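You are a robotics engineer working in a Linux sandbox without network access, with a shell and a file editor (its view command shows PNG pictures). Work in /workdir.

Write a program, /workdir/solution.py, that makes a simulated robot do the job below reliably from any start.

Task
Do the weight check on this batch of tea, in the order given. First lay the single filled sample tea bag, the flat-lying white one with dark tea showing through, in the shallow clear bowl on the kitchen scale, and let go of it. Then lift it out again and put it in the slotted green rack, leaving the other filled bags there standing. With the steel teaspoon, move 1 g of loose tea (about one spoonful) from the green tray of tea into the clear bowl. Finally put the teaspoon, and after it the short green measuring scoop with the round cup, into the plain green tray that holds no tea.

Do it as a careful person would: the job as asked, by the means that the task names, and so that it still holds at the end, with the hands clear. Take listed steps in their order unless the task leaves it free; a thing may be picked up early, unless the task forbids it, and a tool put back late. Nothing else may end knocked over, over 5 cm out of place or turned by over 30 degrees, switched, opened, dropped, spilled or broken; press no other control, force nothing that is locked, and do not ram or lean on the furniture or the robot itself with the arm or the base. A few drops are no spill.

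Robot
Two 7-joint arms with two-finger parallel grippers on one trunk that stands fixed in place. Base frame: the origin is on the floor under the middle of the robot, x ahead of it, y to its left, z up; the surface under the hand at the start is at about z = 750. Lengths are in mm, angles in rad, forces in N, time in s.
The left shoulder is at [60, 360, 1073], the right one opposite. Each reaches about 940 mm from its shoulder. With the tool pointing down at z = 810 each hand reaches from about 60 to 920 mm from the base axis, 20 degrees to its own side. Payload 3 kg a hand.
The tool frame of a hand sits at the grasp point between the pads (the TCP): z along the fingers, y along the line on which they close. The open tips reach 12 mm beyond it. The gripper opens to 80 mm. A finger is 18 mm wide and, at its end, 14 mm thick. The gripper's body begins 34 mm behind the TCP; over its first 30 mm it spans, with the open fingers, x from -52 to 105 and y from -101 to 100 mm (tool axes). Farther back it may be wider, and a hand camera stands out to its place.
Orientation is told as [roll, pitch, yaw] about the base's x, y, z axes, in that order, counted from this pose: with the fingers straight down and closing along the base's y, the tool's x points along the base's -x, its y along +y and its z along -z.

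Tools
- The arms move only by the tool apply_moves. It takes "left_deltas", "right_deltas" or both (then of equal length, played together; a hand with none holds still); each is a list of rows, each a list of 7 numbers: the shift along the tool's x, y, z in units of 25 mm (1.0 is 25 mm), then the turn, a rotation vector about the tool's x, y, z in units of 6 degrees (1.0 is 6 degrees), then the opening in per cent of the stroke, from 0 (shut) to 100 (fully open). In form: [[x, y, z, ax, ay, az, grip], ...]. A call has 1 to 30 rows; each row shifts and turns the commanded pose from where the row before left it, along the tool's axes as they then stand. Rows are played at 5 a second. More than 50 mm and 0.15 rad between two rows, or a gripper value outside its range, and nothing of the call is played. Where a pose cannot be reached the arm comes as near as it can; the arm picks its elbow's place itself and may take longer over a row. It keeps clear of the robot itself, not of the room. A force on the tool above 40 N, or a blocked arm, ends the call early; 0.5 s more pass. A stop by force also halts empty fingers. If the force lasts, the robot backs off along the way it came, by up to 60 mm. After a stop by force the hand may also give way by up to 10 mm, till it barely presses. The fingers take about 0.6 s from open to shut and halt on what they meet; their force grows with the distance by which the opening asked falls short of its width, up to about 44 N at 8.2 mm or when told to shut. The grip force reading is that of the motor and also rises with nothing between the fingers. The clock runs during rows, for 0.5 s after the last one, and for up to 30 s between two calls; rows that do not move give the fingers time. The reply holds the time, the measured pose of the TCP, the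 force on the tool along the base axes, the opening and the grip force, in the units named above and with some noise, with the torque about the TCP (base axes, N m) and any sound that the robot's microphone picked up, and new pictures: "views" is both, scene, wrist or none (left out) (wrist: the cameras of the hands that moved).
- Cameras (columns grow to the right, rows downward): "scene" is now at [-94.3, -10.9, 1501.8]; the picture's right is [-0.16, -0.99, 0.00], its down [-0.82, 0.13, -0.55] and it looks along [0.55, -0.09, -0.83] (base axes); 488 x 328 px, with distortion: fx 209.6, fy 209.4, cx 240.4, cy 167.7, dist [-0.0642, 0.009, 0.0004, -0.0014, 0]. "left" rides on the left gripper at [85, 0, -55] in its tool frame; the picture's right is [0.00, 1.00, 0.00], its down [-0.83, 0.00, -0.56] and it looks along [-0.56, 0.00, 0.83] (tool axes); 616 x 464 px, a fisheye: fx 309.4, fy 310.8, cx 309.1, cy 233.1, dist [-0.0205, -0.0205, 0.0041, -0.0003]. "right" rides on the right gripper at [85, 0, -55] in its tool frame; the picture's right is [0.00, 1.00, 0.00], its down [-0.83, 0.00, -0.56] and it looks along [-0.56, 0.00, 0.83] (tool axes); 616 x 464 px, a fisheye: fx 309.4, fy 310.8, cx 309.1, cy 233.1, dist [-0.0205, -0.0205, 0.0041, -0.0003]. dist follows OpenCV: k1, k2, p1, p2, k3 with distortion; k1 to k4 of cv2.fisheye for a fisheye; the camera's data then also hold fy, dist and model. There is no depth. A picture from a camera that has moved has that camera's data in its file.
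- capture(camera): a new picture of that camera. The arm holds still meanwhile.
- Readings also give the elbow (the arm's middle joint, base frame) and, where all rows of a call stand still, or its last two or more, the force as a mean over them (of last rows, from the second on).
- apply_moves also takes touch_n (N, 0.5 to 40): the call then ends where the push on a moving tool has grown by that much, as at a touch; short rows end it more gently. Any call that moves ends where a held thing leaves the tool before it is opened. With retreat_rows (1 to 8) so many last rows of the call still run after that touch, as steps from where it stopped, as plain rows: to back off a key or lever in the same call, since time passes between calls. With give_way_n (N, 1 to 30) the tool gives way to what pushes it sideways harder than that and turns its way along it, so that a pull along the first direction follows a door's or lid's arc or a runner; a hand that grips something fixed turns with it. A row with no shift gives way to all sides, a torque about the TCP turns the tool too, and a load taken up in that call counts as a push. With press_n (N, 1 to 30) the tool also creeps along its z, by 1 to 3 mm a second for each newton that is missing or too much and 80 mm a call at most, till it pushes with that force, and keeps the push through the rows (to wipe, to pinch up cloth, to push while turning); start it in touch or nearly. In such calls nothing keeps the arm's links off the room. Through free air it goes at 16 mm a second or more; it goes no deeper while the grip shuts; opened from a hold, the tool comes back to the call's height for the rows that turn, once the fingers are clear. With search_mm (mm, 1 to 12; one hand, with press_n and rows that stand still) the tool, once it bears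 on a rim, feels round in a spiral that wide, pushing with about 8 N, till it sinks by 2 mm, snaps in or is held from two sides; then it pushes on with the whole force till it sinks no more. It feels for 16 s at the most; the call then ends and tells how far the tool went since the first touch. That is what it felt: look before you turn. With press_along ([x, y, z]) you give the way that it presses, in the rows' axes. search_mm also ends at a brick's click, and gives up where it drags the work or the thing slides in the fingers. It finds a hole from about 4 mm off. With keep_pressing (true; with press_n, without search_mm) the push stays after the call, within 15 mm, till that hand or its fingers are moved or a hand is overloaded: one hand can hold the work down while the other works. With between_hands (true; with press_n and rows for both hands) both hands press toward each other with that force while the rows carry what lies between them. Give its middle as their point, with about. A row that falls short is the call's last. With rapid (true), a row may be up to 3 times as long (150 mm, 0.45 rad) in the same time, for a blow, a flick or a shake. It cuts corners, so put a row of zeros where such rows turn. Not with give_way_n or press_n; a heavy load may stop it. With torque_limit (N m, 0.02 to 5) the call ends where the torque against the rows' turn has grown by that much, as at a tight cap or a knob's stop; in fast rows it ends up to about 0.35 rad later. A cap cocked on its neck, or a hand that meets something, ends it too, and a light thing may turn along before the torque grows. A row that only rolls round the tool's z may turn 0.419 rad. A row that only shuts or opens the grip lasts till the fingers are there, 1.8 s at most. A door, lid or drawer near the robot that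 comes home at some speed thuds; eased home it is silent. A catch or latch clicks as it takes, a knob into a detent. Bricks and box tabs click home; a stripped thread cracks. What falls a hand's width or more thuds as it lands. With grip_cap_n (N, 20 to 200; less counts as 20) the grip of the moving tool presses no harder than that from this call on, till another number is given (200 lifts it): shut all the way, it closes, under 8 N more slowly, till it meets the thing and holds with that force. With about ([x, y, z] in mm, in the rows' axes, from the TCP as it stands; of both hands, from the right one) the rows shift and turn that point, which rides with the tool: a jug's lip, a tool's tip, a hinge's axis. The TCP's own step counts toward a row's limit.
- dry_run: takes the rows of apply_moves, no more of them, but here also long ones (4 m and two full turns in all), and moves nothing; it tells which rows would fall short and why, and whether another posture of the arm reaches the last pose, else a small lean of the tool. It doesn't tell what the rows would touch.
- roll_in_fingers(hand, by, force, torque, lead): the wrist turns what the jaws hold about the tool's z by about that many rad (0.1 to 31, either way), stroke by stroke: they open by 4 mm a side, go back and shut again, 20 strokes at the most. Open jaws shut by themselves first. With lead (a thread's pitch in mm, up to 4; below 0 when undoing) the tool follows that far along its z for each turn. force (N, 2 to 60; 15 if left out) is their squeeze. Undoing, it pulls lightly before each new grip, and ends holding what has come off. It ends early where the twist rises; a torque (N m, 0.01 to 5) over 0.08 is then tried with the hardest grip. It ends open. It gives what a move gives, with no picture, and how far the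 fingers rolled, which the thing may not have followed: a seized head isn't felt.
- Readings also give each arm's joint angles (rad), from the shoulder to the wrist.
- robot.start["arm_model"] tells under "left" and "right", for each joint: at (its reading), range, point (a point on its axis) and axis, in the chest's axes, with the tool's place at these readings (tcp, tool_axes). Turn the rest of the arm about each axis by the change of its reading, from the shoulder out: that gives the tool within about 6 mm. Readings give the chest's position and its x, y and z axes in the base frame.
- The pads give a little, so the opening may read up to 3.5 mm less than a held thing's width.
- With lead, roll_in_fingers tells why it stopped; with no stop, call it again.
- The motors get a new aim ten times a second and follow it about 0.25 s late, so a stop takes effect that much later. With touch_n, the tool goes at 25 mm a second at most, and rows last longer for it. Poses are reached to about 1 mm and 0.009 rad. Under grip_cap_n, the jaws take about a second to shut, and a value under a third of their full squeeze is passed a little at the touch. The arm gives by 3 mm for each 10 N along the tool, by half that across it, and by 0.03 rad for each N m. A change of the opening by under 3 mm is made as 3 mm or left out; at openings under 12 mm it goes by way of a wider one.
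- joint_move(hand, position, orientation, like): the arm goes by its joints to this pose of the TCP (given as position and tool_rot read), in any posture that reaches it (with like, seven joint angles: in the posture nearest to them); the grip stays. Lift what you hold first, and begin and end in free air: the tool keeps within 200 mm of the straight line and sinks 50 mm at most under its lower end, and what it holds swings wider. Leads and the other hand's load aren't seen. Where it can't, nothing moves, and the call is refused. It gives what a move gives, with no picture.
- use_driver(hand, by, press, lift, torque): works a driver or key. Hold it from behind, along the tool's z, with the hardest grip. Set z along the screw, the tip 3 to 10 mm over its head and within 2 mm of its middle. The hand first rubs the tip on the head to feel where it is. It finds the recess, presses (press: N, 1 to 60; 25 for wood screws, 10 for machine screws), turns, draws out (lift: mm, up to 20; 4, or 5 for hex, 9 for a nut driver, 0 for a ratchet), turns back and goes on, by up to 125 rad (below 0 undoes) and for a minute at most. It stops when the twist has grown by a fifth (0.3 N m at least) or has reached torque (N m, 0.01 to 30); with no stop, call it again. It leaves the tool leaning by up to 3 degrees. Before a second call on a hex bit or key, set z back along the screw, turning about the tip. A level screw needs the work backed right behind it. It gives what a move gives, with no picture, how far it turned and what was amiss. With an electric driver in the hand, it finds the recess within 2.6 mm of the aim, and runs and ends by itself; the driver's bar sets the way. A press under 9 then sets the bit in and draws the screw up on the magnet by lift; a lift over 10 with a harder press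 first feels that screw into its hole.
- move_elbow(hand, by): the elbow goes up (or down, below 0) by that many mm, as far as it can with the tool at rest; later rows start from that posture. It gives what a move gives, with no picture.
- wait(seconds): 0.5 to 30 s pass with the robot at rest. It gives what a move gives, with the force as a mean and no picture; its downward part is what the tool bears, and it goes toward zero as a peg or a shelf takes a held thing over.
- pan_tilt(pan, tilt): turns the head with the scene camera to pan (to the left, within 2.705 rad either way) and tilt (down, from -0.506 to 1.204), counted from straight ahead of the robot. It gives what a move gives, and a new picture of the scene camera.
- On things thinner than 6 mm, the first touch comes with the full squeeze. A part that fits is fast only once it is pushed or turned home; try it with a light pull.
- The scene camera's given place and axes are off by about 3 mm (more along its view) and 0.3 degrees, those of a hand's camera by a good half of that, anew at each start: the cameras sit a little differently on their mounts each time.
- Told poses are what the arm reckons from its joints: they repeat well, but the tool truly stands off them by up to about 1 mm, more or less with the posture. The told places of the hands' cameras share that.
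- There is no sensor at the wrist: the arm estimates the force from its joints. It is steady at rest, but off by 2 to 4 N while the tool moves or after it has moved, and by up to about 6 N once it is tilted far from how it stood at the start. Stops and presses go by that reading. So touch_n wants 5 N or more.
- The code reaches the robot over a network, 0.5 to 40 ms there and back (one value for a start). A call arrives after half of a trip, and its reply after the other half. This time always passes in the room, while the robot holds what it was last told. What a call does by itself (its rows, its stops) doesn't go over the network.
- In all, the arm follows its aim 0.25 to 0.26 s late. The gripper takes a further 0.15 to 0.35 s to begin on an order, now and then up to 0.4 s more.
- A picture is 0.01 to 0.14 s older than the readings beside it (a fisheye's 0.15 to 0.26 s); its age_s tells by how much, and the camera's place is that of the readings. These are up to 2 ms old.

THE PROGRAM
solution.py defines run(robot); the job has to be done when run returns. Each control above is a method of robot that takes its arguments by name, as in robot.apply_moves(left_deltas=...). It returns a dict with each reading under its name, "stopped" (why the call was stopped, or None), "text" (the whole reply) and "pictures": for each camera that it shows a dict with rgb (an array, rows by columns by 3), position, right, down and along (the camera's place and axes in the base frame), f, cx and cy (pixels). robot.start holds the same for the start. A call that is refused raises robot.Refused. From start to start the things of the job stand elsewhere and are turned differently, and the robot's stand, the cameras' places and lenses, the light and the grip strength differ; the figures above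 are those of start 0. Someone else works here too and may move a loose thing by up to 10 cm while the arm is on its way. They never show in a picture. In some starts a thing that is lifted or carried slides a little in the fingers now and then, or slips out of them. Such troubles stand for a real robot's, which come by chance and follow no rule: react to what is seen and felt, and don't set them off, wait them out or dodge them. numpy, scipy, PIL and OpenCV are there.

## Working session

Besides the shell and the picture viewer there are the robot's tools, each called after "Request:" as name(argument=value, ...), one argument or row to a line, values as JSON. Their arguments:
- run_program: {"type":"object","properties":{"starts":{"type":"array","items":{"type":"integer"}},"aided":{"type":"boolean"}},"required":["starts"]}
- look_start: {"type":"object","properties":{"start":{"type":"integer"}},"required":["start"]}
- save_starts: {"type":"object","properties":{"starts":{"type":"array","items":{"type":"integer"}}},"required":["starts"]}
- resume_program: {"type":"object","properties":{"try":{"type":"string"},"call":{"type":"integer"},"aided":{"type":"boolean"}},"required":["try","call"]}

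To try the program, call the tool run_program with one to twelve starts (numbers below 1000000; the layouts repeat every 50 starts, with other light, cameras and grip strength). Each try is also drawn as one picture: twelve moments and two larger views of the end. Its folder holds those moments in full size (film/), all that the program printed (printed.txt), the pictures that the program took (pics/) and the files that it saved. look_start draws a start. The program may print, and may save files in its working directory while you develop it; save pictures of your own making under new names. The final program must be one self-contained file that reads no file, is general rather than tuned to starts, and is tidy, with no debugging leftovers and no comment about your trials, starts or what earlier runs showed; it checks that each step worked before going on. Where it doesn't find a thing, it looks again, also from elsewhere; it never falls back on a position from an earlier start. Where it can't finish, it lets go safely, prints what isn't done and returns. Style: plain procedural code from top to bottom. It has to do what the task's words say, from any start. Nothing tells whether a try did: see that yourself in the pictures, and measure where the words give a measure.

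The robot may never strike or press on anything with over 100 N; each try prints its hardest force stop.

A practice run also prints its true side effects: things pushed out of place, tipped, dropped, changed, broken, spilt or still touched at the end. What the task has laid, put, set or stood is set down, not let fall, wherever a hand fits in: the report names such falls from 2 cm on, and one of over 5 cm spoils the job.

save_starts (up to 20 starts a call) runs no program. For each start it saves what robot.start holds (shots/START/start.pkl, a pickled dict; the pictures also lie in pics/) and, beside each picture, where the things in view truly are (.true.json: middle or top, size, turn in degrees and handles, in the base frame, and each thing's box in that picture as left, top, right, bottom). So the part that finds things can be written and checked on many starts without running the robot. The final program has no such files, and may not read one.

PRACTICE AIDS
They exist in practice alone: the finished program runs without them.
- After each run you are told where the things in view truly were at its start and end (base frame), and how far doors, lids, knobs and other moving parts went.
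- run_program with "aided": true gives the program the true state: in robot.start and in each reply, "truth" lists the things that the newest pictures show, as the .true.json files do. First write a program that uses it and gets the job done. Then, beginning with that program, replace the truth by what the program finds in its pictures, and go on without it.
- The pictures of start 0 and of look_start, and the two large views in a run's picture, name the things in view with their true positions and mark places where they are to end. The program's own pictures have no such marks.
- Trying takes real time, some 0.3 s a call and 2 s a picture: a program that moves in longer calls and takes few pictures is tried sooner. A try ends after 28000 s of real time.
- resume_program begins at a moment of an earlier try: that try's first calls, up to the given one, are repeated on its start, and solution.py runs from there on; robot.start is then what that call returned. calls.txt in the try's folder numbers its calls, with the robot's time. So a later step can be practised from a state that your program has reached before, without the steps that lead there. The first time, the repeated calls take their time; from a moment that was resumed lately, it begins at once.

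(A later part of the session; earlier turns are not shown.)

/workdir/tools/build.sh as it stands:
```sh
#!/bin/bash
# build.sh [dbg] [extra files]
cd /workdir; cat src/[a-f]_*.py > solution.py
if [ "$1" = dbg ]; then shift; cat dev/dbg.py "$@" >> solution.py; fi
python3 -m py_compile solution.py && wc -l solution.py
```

```bash
cd /workdir; cat src/f_steps.py; cat dev/dbg.py; cat tools/fin.py
```

```text
# ---------------------------------------------------------------- the tea bag

def take_bag(job, *choices):
    """Pinch the bag with the first of these grips that there is room for, or else fetch it out by one end."""
    if job.things['bag'][2] == TABLE or lies_in(job, 'bag', 'bowl') or lies_in(job, 'bag', 'rack'):
        for ways in choices:
            if choose_grip(job, 'bag', ways):
                return pick_up(job, 'bag', ways)
    pick_up(job, 'bag', BAG_CORNER_GRIPS)
    raise Mishap('the bag has to be laid flat first')


def put_in_bowl(job):
    """Lay the held bag in the bowl, turned so that there is room to take it again the way the rack needs it."""
    def can_be_taken(yaw):
        pose = np.array([*job.things['bowl'][:2], ground(job.things, job.things['bowl'][:3]), yaw])
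        return any(fits(job.things, hand_for(pose, grip), grip.opening) for grip in BAG_GRIPS_FOR_RACK[:12])

    good = {yaw for yaw in range(0, 360, 15) if can_be_taken(yaw)}
    yaws = [yaw for yaw in good if {(yaw - 15) % 360, (yaw + 15) % 360} <= good] or range(0, 360, 15)
    put_in(job, 'bowl', [(0, 0)], [job.grip.spin + yaw for yaw in yaws], (job.grip.lean,))


def lay_bag_in_bowl(job):
    locate(job, 'bowl')
    if not is_put_in(job, 'bag', 'bowl', BAG_GRIPS):
        take_bag(job, BAG_GRIPS)
        put_in_bowl(job)


def put_bag_in_rack(job):
    """The bag is laid crosswise on the strip of floor in front of the standing bags."""
    for kind in ('rack', 'bowl'):
        locate(job, kind)
    if is_put_in(job, 'bag', 'rack', BAG_GRIPS_FOR_RACK):
        return
    take_bag(job, BAG_GRIPS_FOR_RACK, BAG_GRIPS)
    if abs(wrap(job.grip.spin)) != 90:
        put_in_bowl(job)
        pick_up(job, 'bag', BAG_GRIPS_FOR_RACK)
    put_in(job, 'rack', [(0, -45), (0, -57), (0, -20)], (0,), (-10, -14, -18), (0, 5, 10))


# ---------------------------------------------------------------- the teaspoon

SPOON_TIP = np.array([70.0, 0.0, 7.5])
# How far the spoon may have slid, drooped and rolled in the fingers.
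SLIP_FOR_SPOONING = (6.5, 10, 13.5)
SLIP_FOR_CARRYING = (9, 25, 25)


def park_spoon(job):
    """Lay the held spoon on the table in front of the trays, pointing at them: there is room for every grip."""
    tray, height = job.things['tea tray'], job.source[2] - job.origin[2] + TABLE + 1
    lean, roll = job.source[4] + np.clip(job.droop, -10, 15), job.source[5]
    for along, yaw, beside in itertools.product((-163, -185), (0, 20, -20), (40, 80, 0, 120, 160)):
        tip = np.array([*placed(tray, [along, beside, 0]), tray[3] + yaw])
        pose = np.array([*placed(tip, -SPOON_TIP)[:2], TABLE, tip[3]])
        hand = unwound([0, 0, height, pose[3] + job.grip.spin, lean, roll])
        hand[:2] = (pose - pose_of_held(job, hand))[:2]
        if (ground(job.things, placed(pose, SPOON_OUTLINE), 15).max() == TABLE and fits(job.things, raised(hand, 4), 18)
                and fits(job.things, hand_for(pose, SPOON_GRIP), 50)):
            return set_down(job, hand)
    set_down(job, job.source)


def roll_of_spoon(job):
    """How far the spoon lies rolled, seen from the side: 180 if it is upside down."""
    pose = job.things['spoon']
    yaw = wrap(pose[3] + 90, 180)
    travel(job, hand_with_camera_at(pose[:3] + turn(yaw) @ [-130, 0, 150], yaw, -10), opening=80)
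    picture = look(job)
    if sharpen(picture, 'upturned spoon', pose)[1] > sharpen(picture, 'spoon', pose)[1] + 0.15:
        return 180
    return max(SPOON_ROLLS, key=lambda roll: sharpen(picture, ('spoon', roll), pose)[1])


def turn_spoon_over(job):
    """Gripped askew, the flat handle tips onto its side in the fingers. Rolling the hand back does the rest."""
    pick_up(job, 'spoon', SPOON_TURNING_GRIPS)
    job.source = raised(job.source, 6) * [1, 1, 1, 1, 1, -1]
    park_spoon(job)


def take_spoon(job):
    """Pick the spoon up by its handle, with the camera over its bowl.

    The flat handle is held by its edges and tips over if it is held askew, so the hand rolls the way the spoon lies.
    If it lies upside down, or there is no room for that grip, it is first laid the way the grip needs it.
    """
    for _ in range(5):
        locate(job, 'spoon')
        roll = roll_of_spoon(job)
        if roll == 180:
            if choose_grip(job, 'spoon', SPOON_TURNING_GRIPS):
                turn_spoon_over(job)
            else:
                drag(job, 'spoon', SPOON_DRAGS, [(-45, 0)])
        elif choose_grip(job, 'spoon', SPOON_GRIPS[-int(roll / 12)]):
            pick_up(job, 'spoon', SPOON_GRIPS[-int(roll / 12)])
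            job.grip, job.tip = SPOON_GRIP, in_tool(SPOON_GRIP, SPOON_TIP)
            return
        elif choose_grip(job, 'spoon', SPOON_NECK_GRIPS):
            pick_up(job, 'spoon', SPOON_NECK_GRIPS)
            park_spoon(job)
        else:
            drag(job, 'spoon', SPOON_DRAGS, [(-45, 0)])
    raise Mishap('the spoon cannot be laid ready for the grip')


def spoon_hand(job, tip, yaw, tilt):
    """The hand's pose that has the spoon's tip at this place, the spoon pointing along yaw and tilted tip down."""
    angles = [yaw + 180, job.grip.lean + job.droop - tilt, 0]
    return unwound([*(tip - axes(*angles) @ job.tip), *angles])


def measure_spoon(job):
    """See over the bare table how far the empty spoon has slid, drooped and rolled in the fingers."""
    tray = job.things['tea tray']
    _, rim, weights = edge('red', SPOON_OUTLINE[np.r_[-13:0, 0:12]], 1, (0.4, 1, 1.8), (0.4, 1, 1.8))

    def slipped(slip, points):
        slide, droop, roll, swing, aside = slip
        pivot, rotation = np.array([-15, 0, 7]), turn(0, droop - 8) @ turn(swing, 0, roll) @ turn(0, 8)
        return in_tool(job.grip, (points + [slide, 0, 0] - pivot) @ rotation.T + pivot + [0, aside, 0])

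    for beside in (0, 70, -50):
        carry(job, spoon_hand(job, placed(tray, [-172, beside, 72]), tray[3], 0))
        picture, hand = look(job), hand_pose(job)

        def misfit(slip):
            return weights @ sample(picture, picture['maps']['red'], carried(hand, slipped(slip, rim)))

        def settled(roll):
            rough = min(itertools.product(range(-24, 25, 2), range(-12, 41, 4), [roll], [-roll / 8], [0]), key=misfit)
            simplex = rough + np.vstack([np.zeros(5), np.diag([1, 2, 5, 1, 1])])
            return minimize(misfit, rough, method='Nelder-Mead', options={'initial_simplex': simplex, 'xatol': 0.1})

        best = min(map(settled, (-16, 0, 16)), key=lambda result: result.fun)
        if best.fun < -0.7:
            job.tip, job.droop = slipped(best.x, SPOON_TIP), best.x[1]
            job.middle, job.load = slipped(best.x, np.zeros(3)), slipped(best.x, UNDERSIDE['spoon'])
            return best.x[:3] + [0, 0, 2.5]
    return None


def hold_spoon(job, limits):
    """Have the spoon sit well in the fingers; lay it down and take it anew if it doesn't."""
    for _ in range(5):
        if not job.held:
            take_spoon(job)
        slip = measure_spoon(job) if job.reply['right_opening'] > 3.8 else None
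        if slip is not None and np.all(np.abs(slip) < limits):
            return
        park_spoon(job)
    raise Mishap('the spoon does not sit well in the fingers')


# ---------------------------------------------------------------- the loose tea

# The leaves fall in small clumps. One of them shades about 40 square mm of the bowl and weighs about 0.084 g.
GRAMS_PER_AREA = 0.084 / 40
WANTED_GRAMS = 1.0
# Clumps come off the spoon several at a time, so pouring stops a little short of what is wanted.
ENOUGH_GRAMS = 0.87
# Heights of the spoon's tip over the table. They leave room for the spoon to droop.
CARRY_HEIGHT = 130
POUR_HEIGHT = 80
STEEPEST = 62


def shaded_area(picture, bowl):
    """Area of the bowl that the leaves cover, counted by the light they take away, so that blur doesn't matter."""
    steps = np.arange(-76, 76.1, 0.5)
    points = lattice(steps, steps, [0]).reshape(len(steps), len(steps), 3)
    radius = np.hypot(points[..., 0], points[..., 1])
    points[..., 2] = np.interp(radius, [45, 60, 70, 79], [37, 44, 55, 70])
    light = sample(picture, picture['rgb'].mean(axis=2).astype(np.float32), points + bowl[:3])
    blank = cv2.medianBlur(cv2.morphologyEx(light, cv2.MORPH_CLOSE, np.ones((61, 61))).astype(np.uint8), 21)
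    _, blobs = cv2.connectedComponents(((light < 0.75 * blank) & (radius < 72)).astype(np.uint8))
    leaves = np.isin(blobs, blobs[(light < 0.5 * blank) & (blobs > 0)])
    leaves = cv2.dilate(leaves.astype(np.uint8), np.ones((7, 7))) > 0
    bare = (~leaves & (radius < 72)).astype(np.float32)
    blank = cv2.GaussianBlur(light * bare, (0, 0), 10)[leaves] / (cv2.GaussianBlur(bare, (0, 0), 10)[leaves] + 1e-9)
    return np.sum(1 - (light[leaves] / blank) ** 2.2) / 4


def weigh_by_eye(job):
    """Grams of tea in the bowl. The spoon stays over the tea tray meanwhile."""
    tray, bowl = job.things['tea tray'], job.things['bowl']
    x, y, _ = (bowl[:3] - tray[:3]) @ turn(tray[3])
    tip = placed(tray, [np.clip(x + 25, -80, 80), np.sign(y) * 50, CARRY_HEIGHT])
    carry(job, spoon_hand(job, tip, tray[3], -8), step=25)
    picture = look(job)
    for kind in ('bowl', 'tea tray'):
        check_in_passing(job, picture, kind)
    return GRAMS_PER_AREA * shaded_area(picture, sharpen(picture, 'bowl', bowl)[0])


def dig(job, beside, reach):
    """Push the spoon from the middle of the tray into the far heap, this far, and lift it out level."""
    tray = job.things['tea tray']

    def at(along, height, tilt):
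        return spoon_hand(job, placed(tray, [along, beside, height]), tray[3], tilt)

    carry(job, at(33, 100, 0))
    job.digs, job.laden = job.digs + 1, True
    move_freely(job, [at(33, 57, 20)])
    move_freely(job, [at(33, 21, 20)], step=12)
    move_freely(job, [at(reach, 20.5, 12), at(reach + 3, 52, 0), at(reach, 90, -8)], step=8, twist=3)
    move_freely(job, [at(reach - 40, CARRY_HEIGHT, -8)], step=22)
    check_hold(job)


def pour(job, place, spot_in_place, yaw, tilt):
    """Tilt the spoon this far with its tip over a spot of a container, and level it again."""
    def at(height, tip_tilt):
        return spoon_hand(job, placed(job.things[place], [*spot_in_place, height]), yaw, tip_tilt)

    carry(job, at(CARRY_HEIGHT, -8), step=25)
    move_freely(job, [at(POUR_HEIGHT + 10, 14), at(POUR_HEIGHT, tilt)], step=15, twist=5, rest=2)
    move_freely(job, [at(POUR_HEIGHT + 10, 14), at(CARRY_HEIGHT, -8)], step=20)
    check_hold(job)


def empty_spoon(job):
    """Tip what is left on the spoon back into the tea tray."""
    tray, job.laden = job.things['tea tray'], False
    for yaw, along in itertools.product(range(0, -181, -30), (-30, -55)):
        hand = spoon_hand(job, placed(tray, [along, 0, POUR_HEIGHT]), tray[3] + yaw, 68)
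        if fits(job.things, hand, 6) and reachable(job, hand):
            return pour(job, 'tea tray', (along, 0), tray[3] + yaw, 68)
    raise Mishap('the spoon cannot be tipped over the tea tray')


def trickle(job, grams):
    """Tilt the spoon over the bowl, a little more steeply each time, till there is enough or the spoon is empty.

    The handle tapers, so the opening tells when the spoon has slid too far in the fingers to go on.
    """
    tilt, snug = 12, job.reply['right_opening']
    for spot_in_bowl in itertools.cycle([(-5, -16), (-5, 14), (-20, 0)]):
        if grams >= ENOUGH_GRAMS or tilt >= STEEPEST or abs(job.reply['right_opening'] - snug) > 0.7:
            return grams
        tilt = min(STEEPEST, tilt + max(3, 6 * (WANTED_GRAMS - grams)) + 6 * (tilt < 30))
        pour(job, 'bowl', spot_in_bowl, job.things['tea tray'][3], tilt)
        grams = weigh_by_eye(job)


def dose_tea(job):
    for kind in ('plain tray', 'bowl', 'tea tray'):
        locate(job, kind)
    hold_spoon(job, SLIP_FOR_SPOONING)
    grams = weigh_by_eye(job)
    while grams < ENOUGH_GRAMS:
        if job.digs == 15:
            raise Mishap('the spoon brings up too little tea')
        beside = (0, -30, 30)[job.digs % 3]
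        reach = (81 if grams < WANTED_GRAMS / 2 else 75) - (4 if beside else 0) + 8 * (job.digs // 3)
        dig(job, beside, min(reach, 98))
        grams = trickle(job, grams)
        empty_spoon(job)
        if grams < ENOUGH_GRAMS:
            hold_spoon(job, SLIP_FOR_SPOONING)
    print(f'tea in the bowl: about {grams:.2f} g')


# ---------------------------------------------------------------- tidying up

def stow_spoon(job):
    if not job.held:
        locate(job, 'plain tray')
        if is_put_in(job, 'spoon', 'plain tray', SPOON_GRIPS[0]):
            return
    hold_spoon(job, SLIP_FOR_CARRYING)
    put_in(job, 'plain tray', [(x, -28) for x in range(30, -41, -10)], (180,), np.arange(-16, 21, 2) + job.droop)


def draw_scoop_clear(job):
    """Slide the scoop out to the lane and along it, till there is ample room to take it."""
    outward, way = min(0, lane(job) - 20 - job.things['scoop'][0]), []
    for along in range(0, 241, 30):
        way.append((outward, along))
        if len(fitting(job, 'scoop', SCOOP_GRIPS, way[-1])) > 30:
            break
    drag(job, 'scoop', SCOOP_DRAGS, way)
    locate(job, 'scoop')


def stow_scoop(job):
    locate(job, 'plain tray')
    if is_put_in(job, 'scoop', 'plain tray', SLANTED_SCOOP_GRIPS):
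        return
    if job.things['scoop'][2] == TABLE and not choose_grip(job, 'scoop', SCOOP_GRIPS):
        draw_scoop_clear(job)
    pick_up(job, 'scoop', SCOOP_GRIPS if choose_grip(job, 'scoop', SCOOP_GRIPS) else SLANTED_SCOOP_GRIPS)
    leans = job.grip.lean + np.array([0, -5, 5, -10, 10])
    put_in(job, 'plain tray', [(-86, 0), (-76, 0), (-66, 0)], SCOOP_SPINS, leans)


# ---------------------------------------------------------------- the job

def new_job(robot):
    """All that the program knows while it works."""
    return SimpleNamespace(
        robot=robot,
        reply=robot.start,                     # the newest readings
        opening={'left': 80, 'right': 80},     # the openings asked for
        gains=white_balance(robot.start['pictures']['right']),
        camera_shift=np.zeros(3),              # how far the hand camera sits off its given place
        things={},                             # poses of the things that are not in the hand
        held=None,                             # the thing in the hand,
        grip=None,                             # how it was taken,
        source=None,                           # the hand's pose then,
        origin=None,                           # and its own pose then
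        middle=None,                           # its middle in the tool's axes,
        load=None,                             # its underside,
        tip=None,                              # and the spoon's tip
        droop=0.0,                             # how far the spoon has drooped in the fingers
        laden=False,                           # whether there may be tea on the spoon
        fallen=False,                          # whether the thing last held has fallen
        digs=0,                                # spoonfuls fetched
        doubts=[])                             # containers that seemed to have been moved


def take_stock(job):
    move_freely(job, [[400, 480, 1080, 0, 0, 0]], side='left')
    survey(job, CONTAINERS + LOOSE)
    calibrate_camera(job)


def recover(job):
    """After a mishap: note where a lost thing will have fallen, get the hand clear, and lay down what it holds."""
    move(job, [], rest=2)
    if job.held and not holding(job):
        job.things[job.held] = pose_of_held(job, hand_pose(job))
        job.held, job.fallen = None, True
        move(job, [], opening=job.grip.opening, rest=3)
    if hand_pose(job)[2] < TABLE + 120:
        move(job, [raised(hand_pose(job), 40)], step=15)
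    unwind(job)
    if job.held == 'spoon':
        if job.laden:
            empty_spoon(job)
        park_spoon(job)
    elif dangles(job):
        set_down(job, spare_place(job))
    elif job.held:
        set_down(job, job.source)


def persist(job, step):
    """Try a step till it has worked, starting afresh from what is seen after each mishap. Three knocks end it."""
    knocks = 0
    for attempt in range(12):
        try:
            if attempt:
                recover(job)
            step(job)
            return True
        except (Mishap, job.robot.Refused) as mishap:
            print(f'{step.__name__}: {mishap}')
            knocks += 'force' in str(mishap) or 'blocked' in str(mishap)
            if knocks == 3:
                break
    return False


def withdraw(job):
    recover(job)
    travel(job, [450, -300, 1030, 0, 0, 0], opening=80)


def run(robot):
    job = new_job(robot)
    steps = [(take_stock, 'find the things'),
             (lay_bag_in_bowl, 'lay the sample bag in the bowl'),
             (put_bag_in_rack, 'put the sample bag in the rack'),
             (dose_tea, 'spoon 1 g of tea into the bowl'),
             (stow_spoon, 'put the teaspoon in the plain tray'),
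             (stow_scoop, 'put the scoop in the plain tray')]
    while steps and persist(job, steps[0][0]):
        steps.pop(0)
    persist(job, withdraw)
    print('not done: ' + '; '.join(text for _, text in steps) if steps else 'done')


# ---- debugging wrapper (dev only)
import pickle, sys, functools
np.set_printoptions(precision=1, suppress=True, linewidth=200)
DBG = SimpleNamespace(n=0, truth=None, job=None, log=open('log.txt', 'w', buffering=1), depth=0)
NAME={'tea tray':'tea tray','plain tray':'bright green tray','rack':'slotted rack','basket':'pink basket','bowl':'weighing bowl','bag':'sample tea bag','spoon':'teaspoon','scoop':'measuring scoop'}
def log(*a):
    t = DBG.job.reply['t'] if DBG.job else 0
    print('%6.1f' % t, ' ' * DBG.depth, *a, file=DBG.log)
def truepose(k):
    for t in DBG.truth or []:
        if t['name']==NAME[k]:
            c=np.array([*t['centre'],t.get('yaw',0)],float)
            if k in('tea tray','plain tray','rack','basket','bowl'): c[3]+=90
            if k=='bag': c[3]-=90
            if k=='rack': c[0]-=163
            if k=='scoop': c[:3]=placed(c,[-11.7,0,0])
            return c, t.get('tilt')
def look(job):
    DBG.job = job
    if abs(job.reply['right_joint angles'][2]) > 0.45:
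        job.reply = job.robot.move_elbow(hand='right', by=200)
    move(job, [], rest=1)
    r = job.robot.capture(camera='right'); picture = r['pictures']['right']
    DBG.n += 1; DBG.truth = r.get('truth')
    f = sys._getframe(1)
    picture = shifted_camera(picture, job.camera_shift)
    d = dict(picture); d['truth'] = DBG.truth; d['last'] = {k: v for k, v in job.reply.items() if k not in ('pictures', 'truth')}; d['side'] = 'right'
    d['things'] = dict(job.things); d['hand'] = hand_pose(job); d['shift'] = job.camera_shift; d['gains'] = job.gains
    pickle.dump(d, open(f'p{DBG.n:03d}_{f.f_code.co_name}.pkl', 'wb'))
    picture['maps'] = colour_maps(picture, job.gains, job.reply['right_opening'])
    return picture
def fmt(v):
    if isinstance(v, SimpleNamespace): return 'job' if hasattr(v, 'robot') else 'grip(%s spin %s lean %s roll %s)' % (v.offset, v.spin, v.lean, v.roll)
    if isinstance(v, dict): return 'pic'
    if callable(v): return v.__name__
    if isinstance(v, list) and v and isinstance(v[0], SimpleNamespace): return '..'
    if isinstance(v, str) and v.startswith('stopped'): return v[:70]
    if isinstance(v, (list, range)) and len(v) > 4 or isinstance(v, np.ndarray) and v.size > 6: return '..'
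    if isinstance(v, float): return '%.2f' % v
    if isinstance(v, tuple): return '(' + ' '.join(fmt(x) for x in v) + ')'
    return str(v)
def traced(name, after=None):
    fn = globals()[name]
    @functools.wraps(fn)
    def w(job, *a, **k):
        DBG.job = job; DBG.depth += 1
        try: r = fn(job, *a, **k)
        except Exception as e:
            DBG.depth -= 1; log(name, *map(fmt, a), '!!', repr(e)[:200]); raise
        DBG.depth -= 1
        extra = after(job, r, *a) if after else ''
        if extra is not None: log(name, *map(fmt, a), '->', fmt(r), extra)
        return r
    globals()[name] = w
def _spot(job, r, pic, kind, middle, reach):
    if reach > 200: return None
    t = truepose(kind)
    if not t: return 'p%d' % DBG.n
    e = r[0] - t[0]; e[3] = wrap(e[3]); return 'p%d err %s tilt %s' % (DBG.n, e[[0, 1, 3]], t[1])
def _state(job, r, *a): return 'hand %s open %.1f f %.0f elbow %s' % (hand_pose(job), job.reply['right_opening'], job.reply['right_finger_force'], np.array(job.reply['right_elbow']).round())
def _meas(job, r, *a):
    t = truepose('spoon'); h = hand_pose(job)
    if not t or r is None: return 'p%d' % DBG.n
    return 'p%d truetilt %s mytilt %.1f open %.1f' % (DBG.n, t[1], 20 + r[1] - h[4], job.reply['right_opening'])
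def _move(job, r, goals, *a):
    return None if not r else 'hand %s F %s open %.1f' % (hand_pose(job), job.reply['right_force'], job.reply['right_opening'])
traced('spot', _spot); traced('move', _move); traced('check_in_passing', lambda j, r, *a: None)
traced('survey', lambda j, r, *a: str({k: v.round().tolist() for k, v in j.things.items()}))
traced('calibrate_camera', lambda j, r: 'shift %s bowl err %s' % (j.camera_shift, truepose('bowl') and (j.things['bowl'] - truepose('bowl')[0])[:2]))
for n in ('pick_up', 'set_down', 'recover', 'approach'): traced(n, _state)
traced('measure_spoon', _meas); traced('weigh_by_eye', lambda j, r: 'clumps %.1f p%d' % (r / GRAMS_PER_AREA / 40, DBG.n))
traced('roll_of_spoon', lambda j, r: 'tilt %s' % (truepose('spoon') or [0, None])[1])
for n in ('drag', 'turn_spoon_over', 'choose_grip', 'choose_drop', 'dig', 'pour', 'park_spoon', 'persist'): traced(n)
# fin.py dirs: rectified bowl at the last weigh_by_eye, with the area count
import sys,glob,pickle
exec(''.join(open(f).read() for f in sorted(glob.glob('src/[a-f]_*.py'))))
ims=[]
for d in sys.argv[1:]:
    p=pickle.load(open(sorted(glob.glob(d+'/p*_weigh_by_eye.pkl'))[-1],'rb')); p['maps']=colour_maps(p,p['last']['right_opening'])
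    b,sc=sharpen(p,'bowl',p['things']['bowl'])
    steps = np.arange(-66, 66, 0.4)
    points = lattice(steps, steps, [0]).reshape(len(steps), len(steps), 3)
    points[..., 2] = np.interp(np.hypot(points[..., 0], points[..., 1]), [45, 60, 70, 79], [37, 44, 55, 70])
    im=sample(p,p['rgb'],points+b[:3])[...,::-1].copy()
    cv2.putText(im,'%s %.1f'%(d[5:],shaded_area(p,b)/40),(2,14),0,0.5,(255,0,0),1); ims.append(im)
while len(ims)%5: ims.append(ims[0]*0)
cv2.imwrite('view/a.png',np.vstack([np.hstack(ims[i:i+5]) for i in range(0,len(ims),5)]))
```

```bash
cd /workdir; tools/build.sh dbg
```

```text
1274 solution.py
```

Request:
run_program(
  starts=[268,312,318,250,251,252,253,254,255,256],
  aided=true,
)

```text
start 268: the program ran to its end; ended at 524 s after 329 calls; force stops 0; side effects: none; picture: runs/052_start268/film.png
truly, at the start (base frame, mm): sample tea bag middle [490.0, 17.0, 757.0], turned -90.0 degrees; weighing bowl middle [629.0, -364.0, 801.0], turned -90.0 degrees; slotted rack middle [701.0, 215.0, 781.0], turned -90.0 degrees; teaspoon middle [443.0, -277.0, 757.0], turned -104.0 degrees; tea tray middle [702.0, -180.0, 780.0], turned -88.0 degrees; bright green tray middle [691.0, -14.0, 780.0], turned -87.0 degrees; measuring scoop middle [439.0, -522.0, 763.0], turned -66.0 degrees; tare button middle [539.0, -351.0, 772.0], slid to -0.0 (shut 0.0, open 2.0); power button middle [545.0, -331.0, 772.0], slid to -0.0 (shut 0.0, open 2.0); kitchen scale middle [606.0, -358.0, 766.0], turned -105.0 degrees; empty tea bag middle [576.0, -502.0, 756.0]; empty tea bag middle [577.0, -506.0, 758.0]; filled tea bag middle [623.0, 124.0, 825.0], turned -90.0 degrees; filled tea bag middle [640.0, 123.0, 824.0], turned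 -89.0 degrees; filled tea bag middle [603.0, 123.0, 825.0], turned -89.0 degrees; empty tea bag middle [666.0, -515.0, 797.0]
truly, at the end (base frame, mm): sample tea bag middle [546.0, 165.0, 782.0]; weighing bowl middle [629.0, -365.0, 801.0], turned -90.0 degrees; slotted rack middle [701.0, 216.0, 781.0], turned -90.0 degrees; teaspoon middle [719.0, -38.0, 761.0], turned 4.0 degrees; tea tray middle [702.0, -180.0, 780.0], turned -88.0 degrees; bright green tray middle [689.0, -14.0, 780.0], turned -87.0 degrees; measuring scoop middle [604.0, -14.0, 767.0], turned 166.0 degrees; power button middle [545.0, -331.0, 772.0], slid to -0.0 (shut 0.0, open 2.0); tare button middle [539.0, -351.0, 772.0], slid to -0.0 (shut 0.0, open 2.0); kitchen scale middle [606.0, -358.0, 766.0], turned -105.0 degrees; empty tea bag middle [576.0, -502.0, 756.0]; empty tea bag middle [577.0, -506.0, 758.0]; empty tea bag middle [587.0, -516.0, 757.0]; empty tea bag middle [666.0, -515.0, 797.0]; pink basket middle [647.0, -513.0, 786.0], turned -91.0 degrees; bag bundle middle [695.0, -514.0, 798.0], turned -91.0 degrees
truly, parts that move: tare button slides from 0 (shut) to 2 (open) mm: -0 at the start, -0 to -0 on the way, -0 at the end; power button slides from 0 (shut) to 2 (open) mm: -0 at the start, -0 to -0 on the way, -0 at the end
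tea in the bowl: about 0.87 g
done

start 312: the program ran to its end; ended at 420 s after 267 calls; force stops 0; side effects: none; picture: runs/052_start312/film.png
truly, at the start (base frame, mm): sample tea bag middle [590.0, 67.0, 757.0], turned -90.0 degrees; weighing bowl middle [729.0, -314.0, 801.0], turned -90.0 degrees; slotted rack middle [801.0, 265.0, 781.0], turned -90.0 degrees; teaspoon middle [582.0, -112.0, 757.0], turned -76.0 degrees; tea tray middle [802.0, -130.0, 780.0], turned -89.0 degrees; bright green tray middle [791.0, 36.0, 780.0], turned -87.0 degrees; measuring scoop middle [541.0, -480.0, 763.0], turned 101.0 degrees; tare button middle [639.0, -301.0, 772.0], slid to -0.0 (shut 0.0, open 2.0); power button middle [645.0, -281.0, 772.0], slid to -0.0 (shut 0.0, open 2.0); empty tea bag middle [676.0, -452.0, 756.0]; empty tea bag middle [677.0, -457.0, 758.0]; kitchen scale middle [706.0, -308.0, 766.0], turned -105.0 degrees; empty tea bag middle [687.0, -466.0, 757.0]; empty tea bag middle [766.0, -466.0, 797.0]; pink basket middle [747.0, -463.0, 786.0], turned -91.0 degrees; filled tea bag middle [703.0, 173.0, 825.0], turned -89.0 degrees
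truly, at the end (base frame, mm): sample tea bag middle [637.0, 205.0, 781.0]; weighing bowl middle [729.0, -314.0, 801.0], turned -90.0 degrees; slotted rack middle [801.0, 265.0, 781.0], turned -90.0 degrees; teaspoon middle [806.0, 12.0, 761.0], turned 3.0 degrees; tea tray middle [802.0, -130.0, 780.0], turned -89.0 degrees; bright green tray middle [790.0, 36.0, 780.0], turned -87.0 degrees; measuring scoop middle [715.0, 33.0, 767.0], turned 2.0 degrees; tare button middle [639.0, -301.0, 772.0], slid to -0.0 (shut 0.0, open 2.0); power button middle [645.0, -281.0, 772.0], slid to -0.0 (shut 0.0, open 2.0); kitchen scale middle [706.0, -308.0, 766.0], turned -105.0 degrees; empty tea bag middle [676.0, -452.0, 756.0]; empty tea bag middle [677.0, -457.0, 758.0]; empty tea bag middle [687.0, -466.0, 757.0]; pink basket middle [747.0, -463.0, 786.0], turned -91.0 degrees; empty tea bag middle [766.0, -466.0, 797.0]; bag bundle middle [795.0, -464.0, 798.0], turned -91.0 degrees
truly, parts that move: tare button slides from 0 (shut) to 2 (open) mm: -0 at the start, -0 to -0 on the way, -0 at the end; power button slides from 0 (shut) to 2 (open) mm: -0 at the start, -0 to -0 on the way, -0 at the end
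tea in the bowl: about 0.99 g
done

start 318: the program ran to its end; ended at 433 s after 320 calls; force stops 0; side effects: teaspoon is still touched; picture: runs/052_start318/film.png
truly, at the start (base frame, mm): sample tea bag middle [490.0, 17.0, 757.0], turned -90.0 degrees; weighing bowl middle [629.0, -364.0, 801.0], turned -90.0 degrees; slotted rack middle [701.0, 215.0, 781.0], turned -90.0 degrees; teaspoon middle [443.0, -277.0, 757.0], turned -104.0 degrees; tea tray middle [702.0, -180.0, 780.0], turned -88.0 degrees; bright green tray middle [691.0, -14.0, 780.0], turned -87.0 degrees; measuring scoop middle [439.0, -522.0, 763.0], turned -66.0 degrees; tare button middle [539.0, -351.0, 772.0], slid to -0.0 (shut 0.0, open 2.0); power button middle [545.0, -331.0, 772.0], slid to -0.0 (shut 0.0, open 2.0); kitchen scale middle [606.0, -358.0, 766.0], turned -105.0 degrees; empty tea bag middle [666.0, -515.0, 797.0]; empty tea bag middle [576.0, -502.0, 756.0]; empty tea bag middle [577.0, -506.0, 758.0]; empty tea bag middle [567.0, -508.0, 754.0]; pink basket middle [647.0, -512.0, 786.0], turned -91.0 degrees; empty tea bag middle [576.0, -513.0, 755.0]
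truly, at the end (base frame, mm): sample tea bag middle [547.0, 167.0, 781.0]; weighing bowl middle [629.0, -364.0, 801.0], turned -90.0 degrees; slotted rack middle [701.0, 216.0, 781.0], turned -90.0 degrees; teaspoon middle [644.0, -216.0, 999.0], turned 2.0 degrees; tea tray middle [702.0, -180.0, 780.0], turned -88.0 degrees; bright green tray middle [691.0, -14.0, 780.0], turned -87.0 degrees; measuring scoop middle [439.0, -522.0, 763.0], turned -66.0 degrees; power button middle [545.0, -331.0, 772.0], slid to -0.0 (shut 0.0, open 2.0); kitchen scale middle [606.0, -358.0, 766.0], turned -105.0 degrees; tare button middle [539.0, -351.0, 772.0], slid to -0.0 (shut 0.0, open 2.0); green spoon middle [700.0, 25.0, 762.0], turned 0.0 degrees; empty tea bag middle [666.0, -515.0, 797.0]; bag bundle middle [695.0, -514.0, 798.0], turned -91.0 degrees; pink basket middle [647.0, -512.0, 786.0], turned -91.0 degrees; bag bundle middle [720.0, -514.0, 798.0], turned -92.0 degrees; bag bundle middle [746.0, -515.0, 798.0], turned -91.0 degrees
truly, parts that move: tare button slides from 0 (shut) to 2 (open) mm: -0 at the start, -0 to -0 on the way, -0 at the end; power button slides from 0 (shut) to 2 (open) mm: -0 at the start, -0 to -0 on the way, -0 at the end
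dose_tea: the hand did not get there
dose_tea: it found no way there; nothing moved
dose_tea: it found no way there; nothing moved
dose_tea: it found no way there; nothing moved
dose_tea: it found no way there; nothing moved
dose_tea: it found no way there; nothing moved
dose_tea: it found no way there; nothing moved
dose_tea: it found no way there; nothing moved
dose_tea: it found no way there; nothing moved
dose_tea: it found no way there; nothing moved
dose_tea: it found no way there; nothing moved
dose_tea: it found no way there; nothing moved
withdraw: it found no way there; nothing moved
withdraw: it found no way there; nothing moved
withdraw: it found no way there; nothing moved
withdraw: it found no way there; nothing moved
withdraw: it found no way there; nothing moved
withdraw: it found no way there; nothing moved
withdraw: it found no way there; nothing moved
withdraw: it found no way there; nothing moved
withdraw: it found no way there; nothing moved
withdraw: it found no way there; nothing moved
withdraw: it found no way there; nothing moved
withdraw: it found no way there; nothing moved
not done: spoon 1 g of tea into the bowl; put the teaspoon in the plain tray; put the scoop in the plain tray

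start 250: the program ran to its end; ended at 422 s after 265 calls; force stops 0; side effects: none; picture: runs/052_start250/film.png
truly, at the start (base frame, mm): sample tea bag middle [540.0, 117.0, 757.0], turned -90.0 degrees; weighing bowl middle [679.0, -264.0, 801.0], turned -90.0 degrees; slotted rack middle [751.0, 315.0, 781.0], turned -90.0 degrees; teaspoon middle [469.0, -115.0, 757.0], turned -93.0 degrees; tea tray middle [752.0, -80.0, 780.0], turned -89.0 degrees; bright green tray middle [741.0, 86.0, 780.0], turned -87.0 degrees; measuring scoop middle [484.0, -247.0, 763.0], turned 167.0 degrees; tare button middle [589.0, -251.0, 772.0], slid to -0.0 (shut 0.0, open 2.0); power button middle [595.0, -231.0, 772.0], slid to -0.0 (shut 0.0, open 2.0); filled tea bag middle [653.0, 223.0, 825.0], turned -89.0 degrees; filled tea bag middle [673.0, 223.0, 825.0], turned -90.0 degrees; filled tea bag middle [660.0, 299.0, 825.0], turned -89.0 degrees; filled tea bag middle [690.0, 223.0, 824.0], turned -89.0 degrees; filled tea bag middle [677.0, 298.0, 826.0], turned -91.0 degrees; filled tea bag middle [707.0, 222.0, 826.0], turned -90.0 degrees; filled tea bag middle [698.0, 299.0, 824.0], turned -89.0 degrees
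truly, at the end (base frame, mm): sample tea bag middle [582.0, 259.0, 781.0]; weighing bowl middle [679.0, -264.0, 801.0], turned -90.0 degrees; slotted rack middle [751.0, 315.0, 781.0], turned -90.0 degrees; teaspoon middle [760.0, 60.0, 761.0], turned 4.0 degrees; tea tray middle [752.0, -80.0, 780.0], turned -89.0 degrees; bright green tray middle [741.0, 86.0, 780.0], turned -87.0 degrees; measuring scoop middle [655.0, 79.0, 767.0], turned -136.0 degrees; tare button middle [589.0, -251.0, 772.0], slid to -0.0 (shut 0.0, open 2.0); power button middle [595.0, -231.0, 772.0], slid to -0.0 (shut 0.0, open 2.0); kitchen scale middle [656.0, -258.0, 766.0], turned -105.0 degrees; empty tea bag middle [626.0, -402.0, 756.0]; empty tea bag middle [627.0, -407.0, 758.0]; empty tea bag middle [637.0, -416.0, 757.0]; pink basket middle [697.0, -413.0, 786.0], turned -91.0 degrees; empty tea bag middle [716.0, -416.0, 797.0]; bag bundle middle [745.0, -414.0, 798.0], turned -91.0 degrees
truly, parts that move: tare button slides from 0 (shut) to 2 (open) mm: -0 at the start, -0 to -0 on the way, -0 at the end; power button slides from 0 (shut) to 2 (open) mm: -0 at the start, -0 to -0 on the way, -0 at the end
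tea in the bowl: about 0.91 g
done

start 251: the program ran to its end; ended at 396 s after 268 calls; force stops 0; side effects: none; picture: runs/052_start251/film.png
truly, at the start (base frame, mm): sample tea bag middle [590.0, 117.0, 757.0], turned -90.0 degrees; weighing bowl middle [729.0, -264.0, 801.0], turned -90.0 degrees; slotted rack middle [801.0, 315.0, 781.0], turned -90.0 degrees; teaspoon middle [552.0, -93.0, 757.0], turned -29.0 degrees; tea tray middle [802.0, -80.0, 780.0], turned -89.0 degrees; bright green tray middle [791.0, 86.0, 780.0], turned -87.0 degrees; measuring scoop middle [542.0, -210.0, 763.0], turned -22.0 degrees; tare button middle [639.0, -251.0, 772.0], slid to -0.0 (shut 0.0, open 2.0); power button middle [645.0, -231.0, 772.0], slid to -0.0 (shut 0.0, open 2.0); filled tea bag middle [703.0, 223.0, 825.0], turned -89.0 degrees; kitchen scale middle [706.0, -258.0, 766.0], turned -105.0 degrees; filled tea bag middle [723.0, 223.0, 825.0], turned -90.0 degrees; filled tea bag middle [740.0, 223.0, 824.0], turned -89.0 degrees; filled tea bag middle [757.0, 222.0, 826.0], turned -90.0 degrees; empty tea bag middle [766.0, -416.0, 797.0]; filled tea bag middle [710.0, 299.0, 825.0], turned -89.0 degrees
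truly, at the end (base frame, mm): sample tea bag middle [634.0, 248.0, 781.0]; weighing bowl middle [730.0, -264.0, 801.0], turned -90.0 degrees; slotted rack middle [801.0, 315.0, 781.0], turned -90.0 degrees; teaspoon middle [780.0, 60.0, 761.0], turned 3.0 degrees; tea tray middle [802.0, -80.0, 780.0], turned -89.0 degrees; bright green tray middle [791.0, 86.0, 780.0], turned -87.0 degrees; measuring scoop middle [727.0, 88.0, 767.0], turned 33.0 degrees; tare button middle [639.0, -251.0, 772.0], slid to -0.0 (shut 0.0, open 2.0); power button middle [645.0, -231.0, 772.0], slid to -0.0 (shut 0.0, open 2.0); empty tea bag middle [676.0, -402.0, 756.0]; empty tea bag middle [677.0, -407.0, 758.0]; kitchen scale middle [706.0, -258.0, 766.0], turned -105.0 degrees; empty tea bag middle [687.0, -416.0, 757.0]; pink basket middle [747.0, -413.0, 786.0], turned -91.0 degrees; empty tea bag middle [766.0, -416.0, 797.0]; bag bundle middle [795.0, -414.0, 798.0], turned -91.0 degrees
truly, parts that move: tare button slides from 0 (shut) to 2 (open) mm: -0 at the start, -0 to -0 on the way, -0 at the end; power button slides from 0 (shut) to 2 (open) mm: -0 at the start, -0 to -0 on the way, -0 at the end
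dose_tea: stopped in row 4 (right hand): the held thing left the tool; the commanded pose is now the measured one
tea in the bowl: about 0.87 g
done

start 252: the program ran to its end; ended at 531 s after 318 calls; force stops 0; side effects: none; picture: runs/052_start252/film.png
truly, at the start (base frame, mm): sample tea bag middle [590.0, 67.0, 757.0], turned -90.0 degrees; weighing bowl middle [729.0, -314.0, 801.0], turned -90.0 degrees; slotted rack middle [801.0, 265.0, 781.0], turned -90.0 degrees; teaspoon middle [551.0, -95.0, 757.0], turned 163.0 degrees; tea tray middle [802.0, -130.0, 780.0], turned -88.0 degrees; bright green tray middle [791.0, 36.0, 780.0], turned -87.0 degrees; measuring scoop middle [526.0, -337.0, 763.0], turned 128.0 degrees; tare button middle [639.0, -301.0, 772.0], slid to -0.0 (shut 0.0, open 2.0); power button middle [645.0, -281.0, 772.0], slid to -0.0 (shut 0.0, open 2.0); filled tea bag middle [703.0, 173.0, 825.0], turned -89.0 degrees; kitchen scale middle [706.0, -308.0, 766.0], turned -105.0 degrees; filled tea bag middle [723.0, 174.0, 825.0], turned -90.0 degrees; empty tea bag middle [676.0, -452.0, 756.0]; empty tea bag middle [677.0, -456.0, 758.0]; filled tea bag middle [710.0, 250.0, 825.0], turned -89.0 degrees; filled tea bag middle [740.0, 173.0, 824.0], turned -89.0 degrees
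truly, at the end (base frame, mm): sample tea bag middle [632.0, 205.0, 781.0]; weighing bowl middle [729.0, -314.0, 801.0], turned -90.0 degrees; slotted rack middle [801.0, 266.0, 781.0], turned -90.0 degrees; teaspoon middle [780.0, 10.0, 761.0], turned 3.0 degrees; tea tray middle [802.0, -130.0, 780.0], turned -88.0 degrees; bright green tray middle [791.0, 36.0, 780.0], turned -87.0 degrees; measuring scoop middle [709.0, 24.0, 767.0], turned -123.0 degrees; tare button middle [639.0, -301.0, 772.0], slid to -0.0 (shut 0.0, open 2.0); power button middle [645.0, -281.0, 772.0], slid to -0.0 (shut 0.0, open 2.0); kitchen scale middle [706.0, -308.0, 766.0], turned -105.0 degrees; empty tea bag middle [677.0, -456.0, 758.0]; empty tea bag middle [687.0, -466.0, 757.0]; pink basket middle [747.0, -462.0, 786.0], turned -91.0 degrees; empty tea bag middle [766.0, -465.0, 797.0]; bag bundle middle [795.0, -464.0, 798.0], turned -91.0 degrees
truly, parts that move: tare button slides from 0 (shut) to 2 (open) mm: -0 at the start, -0 to -0 on the way, -0 at the end; power button slides from 0 (shut) to 2 (open) mm: -0 at the start, -0 to -0 on the way, -0 at the end
tea in the bowl: about 0.88 g
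done

start 253: the program ran to its end; ended at 470 s after 280 calls; force stops 0; side effects: none; picture: runs/052_start253/film.png
truly, at the start (base frame, mm): sample tea bag middle [490.0, 67.0, 757.0], turned -90.0 degrees; weighing bowl middle [629.0, -314.0, 801.0], turned -90.0 degrees; slotted rack middle [701.0, 265.0, 781.0], turned -90.0 degrees; teaspoon middle [432.0, -69.0, 757.0], turned 101.0 degrees; tea tray middle [702.0, -130.0, 780.0], turned -88.0 degrees; bright green tray middle [691.0, 36.0, 780.0], turned -87.0 degrees; measuring scoop middle [461.0, -320.0, 763.0], turned 92.0 degrees; filled tea bag middle [603.0, 173.0, 825.0], turned -89.0 degrees; filled tea bag middle [623.0, 174.0, 825.0], turned -90.0 degrees; filled tea bag middle [640.0, 173.0, 824.0], turned -89.0 degrees; filled tea bag middle [610.0, 250.0, 825.0], turned -89.0 degrees; filled tea bag middle [657.0, 172.0, 826.0], turned -90.0 degrees; filled tea bag middle [627.0, 249.0, 826.0], turned -91.0 degrees; filled tea bag middle [678.0, 173.0, 825.0], turned -91.0 degrees; filled tea bag middle [647.0, 249.0, 824.0], turned -89.0 degrees; filled tea bag middle [665.0, 247.0, 825.0], turned -89.0 degrees
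truly, at the end (base frame, mm): sample tea bag middle [536.0, 223.0, 781.0]; weighing bowl middle [629.0, -314.0, 801.0], turned -90.0 degrees; slotted rack middle [701.0, 265.0, 781.0], turned -90.0 degrees; teaspoon middle [722.0, 13.0, 761.0], turned 4.0 degrees; tea tray middle [702.0, -130.0, 780.0], turned -88.0 degrees; bright green tray middle [691.0, 36.0, 780.0], turned -87.0 degrees; measuring scoop middle [605.0, 37.0, 767.0], turned 165.0 degrees; tare button middle [539.0, -301.0, 772.0], slid to -0.0 (shut 0.0, open 2.0); power button middle [545.0, -281.0, 772.0], slid to -0.0 (shut 0.0, open 2.0); kitchen scale middle [606.0, -308.0, 766.0], turned -105.0 degrees; empty tea bag middle [576.0, -452.0, 756.0]; empty tea bag middle [577.0, -456.0, 758.0]; empty tea bag middle [587.0, -466.0, 757.0]; empty tea bag middle [666.0, -465.0, 797.0]; pink basket middle [647.0, -462.0, 786.0], turned -91.0 degrees; bag bundle middle [695.0, -464.0, 798.0], turned -91.0 degrees
truly, parts that move: power button slides from 0 (shut) to 2 (open) mm: -0 at the start, -0 to -0 on the way, -0 at the end; tare button slides from 0 (shut) to 2 (open) mm: -0 at the start, -0 to -0 on the way, -0 at the end
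tea in the bowl: about 1.00 g
done

start 254: the program ran to its end; ended at 564 s after 363 calls; force stops 1, the hardest at 40 N; side effects: none; picture: runs/052_start254/film.png
truly, at the start (base frame, mm): sample tea bag middle [540.0, 17.0, 757.0], turned -90.0 degrees; weighing bowl middle [679.0, -364.0, 801.0], turned -90.0 degrees; slotted rack middle [751.0, 215.0, 781.0], turned -90.0 degrees; teaspoon middle [505.0, -115.0, 757.0], turned 3.0 degrees; tea tray middle [752.0, -180.0, 780.0], turned -88.0 degrees; bright green tray middle [741.0, -14.0, 780.0], turned -87.0 degrees; measuring scoop middle [479.0, -360.0, 763.0], turned 37.0 degrees; tare button middle [589.0, -351.0, 772.0], slid to -0.0 (shut 0.0, open 2.0); power button middle [595.0, -331.0, 772.0], slid to -0.0 (shut 0.0, open 2.0); filled tea bag middle [653.0, 123.0, 825.0], turned -89.0 degrees; filled tea bag middle [673.0, 124.0, 825.0], turned -90.0 degrees; filled tea bag middle [660.0, 200.0, 825.0], turned -89.0 degrees; filled tea bag middle [690.0, 123.0, 824.0], turned -89.0 degrees; filled tea bag middle [677.0, 199.0, 826.0], turned -91.0 degrees; filled tea bag middle [707.0, 122.0, 826.0], turned -90.0 degrees; filled tea bag middle [697.0, 199.0, 824.0], turned -89.0 degrees
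truly, at the end (base frame, mm): sample tea bag middle [600.0, 168.0, 782.0]; weighing bowl middle [679.0, -363.0, 801.0], turned -91.0 degrees; slotted rack middle [751.0, 215.0, 781.0], turned -90.0 degrees; teaspoon middle [771.0, -40.0, 761.0], turned 3.0 degrees; tea tray middle [752.0, -180.0, 780.0], turned -88.0 degrees; bright green tray middle [741.0, -14.0, 780.0], turned -87.0 degrees; measuring scoop middle [666.0, -4.0, 767.0], turned 92.0 degrees; power button middle [595.0, -331.0, 772.0], slid to -0.0 (shut 0.0, open 2.0); tare button middle [589.0, -351.0, 772.0], slid to -0.0 (shut 0.0, open 2.0); kitchen scale middle [656.0, -358.0, 766.0], turned -105.0 degrees; empty tea bag middle [627.0, -506.0, 758.0]; empty tea bag middle [637.0, -516.0, 757.0]; pink basket middle [697.0, -512.0, 786.0], turned -91.0 degrees; empty tea bag middle [716.0, -515.0, 797.0]; bag bundle middle [745.0, -514.0, 798.0], turned -91.0 degrees; filled tea bag middle [667.0, 274.0, 826.0], turned -89.0 degrees
truly, parts that move: tare button slides from 0 (shut) to 2 (open) mm: -0 at the start, -0 to -0 on the way, -0 at the end; power button slides from 0 (shut) to 2 (open) mm: -0 at the start, -0 to -0 on the way, -0 at the end
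tea in the bowl: about 0.95 g
done

start 255: the program ran to its end; ended at 382 s after 249 calls; force stops 0; side effects: none; picture: runs/052_start255/film.png
truly, at the start (base frame, mm): sample tea bag middle [590.0, 17.0, 757.0], turned -90.0 degrees; weighing bowl middle [729.0, -364.0, 801.0], turned -90.0 degrees; slotted rack middle [801.0, 215.0, 781.0], turned -90.0 degrees; teaspoon middle [552.0, -153.0, 757.0], turned 122.0 degrees; tea tray middle [802.0, -180.0, 780.0], turned -89.0 degrees; bright green tray middle [791.0, -14.0, 780.0], turned -87.0 degrees; measuring scoop middle [524.0, -446.0, 763.0], turned -120.0 degrees; kitchen scale middle [706.0, -358.0, 766.0], turned -105.0 degrees; filled tea bag middle [703.0, 123.0, 825.0], turned -89.0 degrees; empty tea bag middle [677.0, -507.0, 758.0]; filled tea bag middle [723.0, 123.0, 825.0], turned -90.0 degrees; empty tea bag middle [687.0, -516.0, 757.0]; filled tea bag middle [710.0, 199.0, 825.0], turned -89.0 degrees; filled tea bag middle [740.0, 123.0, 824.0], turned -89.0 degrees; filled tea bag middle [727.0, 198.0, 826.0], turned -91.0 degrees; pink basket middle [747.0, -513.0, 786.0], turned -91.0 degrees
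truly, at the end (base frame, mm): sample tea bag middle [641.0, 167.0, 781.0]; weighing bowl middle [729.0, -364.0, 801.0], turned -90.0 degrees; slotted rack middle [801.0, 215.0, 781.0], turned -90.0 degrees; teaspoon middle [800.0, -38.0, 761.0], turned 3.0 degrees; tea tray middle [802.0, -180.0, 780.0], turned -89.0 degrees; bright green tray middle [791.0, -14.0, 780.0], turned -87.0 degrees; measuring scoop middle [706.0, -29.0, 767.0], turned -89.0 degrees; kitchen scale middle [706.0, -358.0, 766.0], turned -105.0 degrees; empty tea bag middle [677.0, -507.0, 758.0]; empty tea bag middle [687.0, -516.0, 757.0]; pink basket middle [747.0, -513.0, 786.0], turned -91.0 degrees; empty tea bag middle [766.0, -516.0, 797.0]
truly, parts that move: tare button slides from 0 (shut) to 2 (open) mm: -0 at the start, -0 to -0 on the way, -0 at the end; power button slides from 0 (shut) to 2 (open) mm: -0 at the start, -0 to -0 on the way, -0 at the end
tea in the bowl: about 0.90 g
done

start 256: the program ran to its end; ended at 488 s after 304 calls; force stops 0; side effects: none; picture: runs/052_start256/film.png
truly, at the start (base frame, mm): sample tea bag middle [540.0, 67.0, 757.0], turned -90.0 degrees; weighing bowl middle [679.0, -314.0, 801.0], turned -90.0 degrees; slotted rack middle [751.0, 265.0, 781.0], turned -90.0 degrees; teaspoon middle [469.0, -72.0, 757.0], turned 98.0 degrees; tea tray middle [752.0, -130.0, 780.0], turned -88.0 degrees; bright green tray middle [741.0, 36.0, 780.0], turned -87.0 degrees; measuring scoop middle [476.0, -275.0, 763.0], turned -108.0 degrees; filled tea bag middle [660.0, 250.0, 825.0], turned -89.0 degrees; filled tea bag middle [653.0, 173.0, 825.0], turned -89.0 degrees; filled tea bag middle [677.0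, 249.0, 826.0], turned -91.0 degrees; filled tea bag middle [673.0, 174.0, 825.0], turned -90.0 degrees; filled tea bag middle [697.0, 249.0, 824.0], turned -89.0 degrees; filled tea bag middle [690.0, 173.0, 824.0], turned -89.0 degrees; filled tea bag middle [715.0, 247.0, 825.0], turned -89.0 degrees; filled tea bag middle [707.0, 172.0, 826.0], turned -90.0 degrees; filled tea bag middle [667.0, 324.0, 826.0], turned -89.0 degrees
truly, at the end (base frame, mm): sample tea bag middle [586.0, 218.0, 781.0]; weighing bowl middle [679.0, -314.0, 801.0], turned -90.0 degrees; slotted rack middle [751.0, 265.0, 781.0], turned -90.0 degrees; teaspoon middle [764.0, 12.0, 761.0], turned 3.0 degrees; tea tray middle [752.0, -130.0, 780.0], turned -89.0 degrees; bright green tray middle [741.0, 36.0, 780.0], turned -87.0 degrees; measuring scoop middle [658.0, 25.0, 767.0], turned -124.0 degrees; tare button middle [589.0, -301.0, 772.0], slid to -0.0 (shut 0.0, open 2.0); power button middle [595.0, -281.0, 772.0], slid to -0.0 (shut 0.0, open 2.0); kitchen scale middle [656.0, -308.0, 766.0], turned -105.0 degrees; empty tea bag middle [627.0, -456.0, 758.0]; empty tea bag middle [637.0, -466.0, 757.0]; pink basket middle [697.0, -462.0, 786.0], turned -91.0 degrees; empty tea bag middle [716.0, -465.0, 797.0]; bag bundle middle [745.0, -464.0, 798.0], turned -91.0 degrees; filled tea bag middle [667.0, 324.0, 826.0], turned -89.0 degrees
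truly, parts that move: tare button slides from 0 (shut) to 2 (open) mm: -0 at the start, -0 to -0 on the way, -0 at the end; power button slides from 0 (shut) to 2 (open) mm: -0 at the start, -0 to -0 on the way, -0 at the end
tea in the bowl: about 1.02 g
done
```

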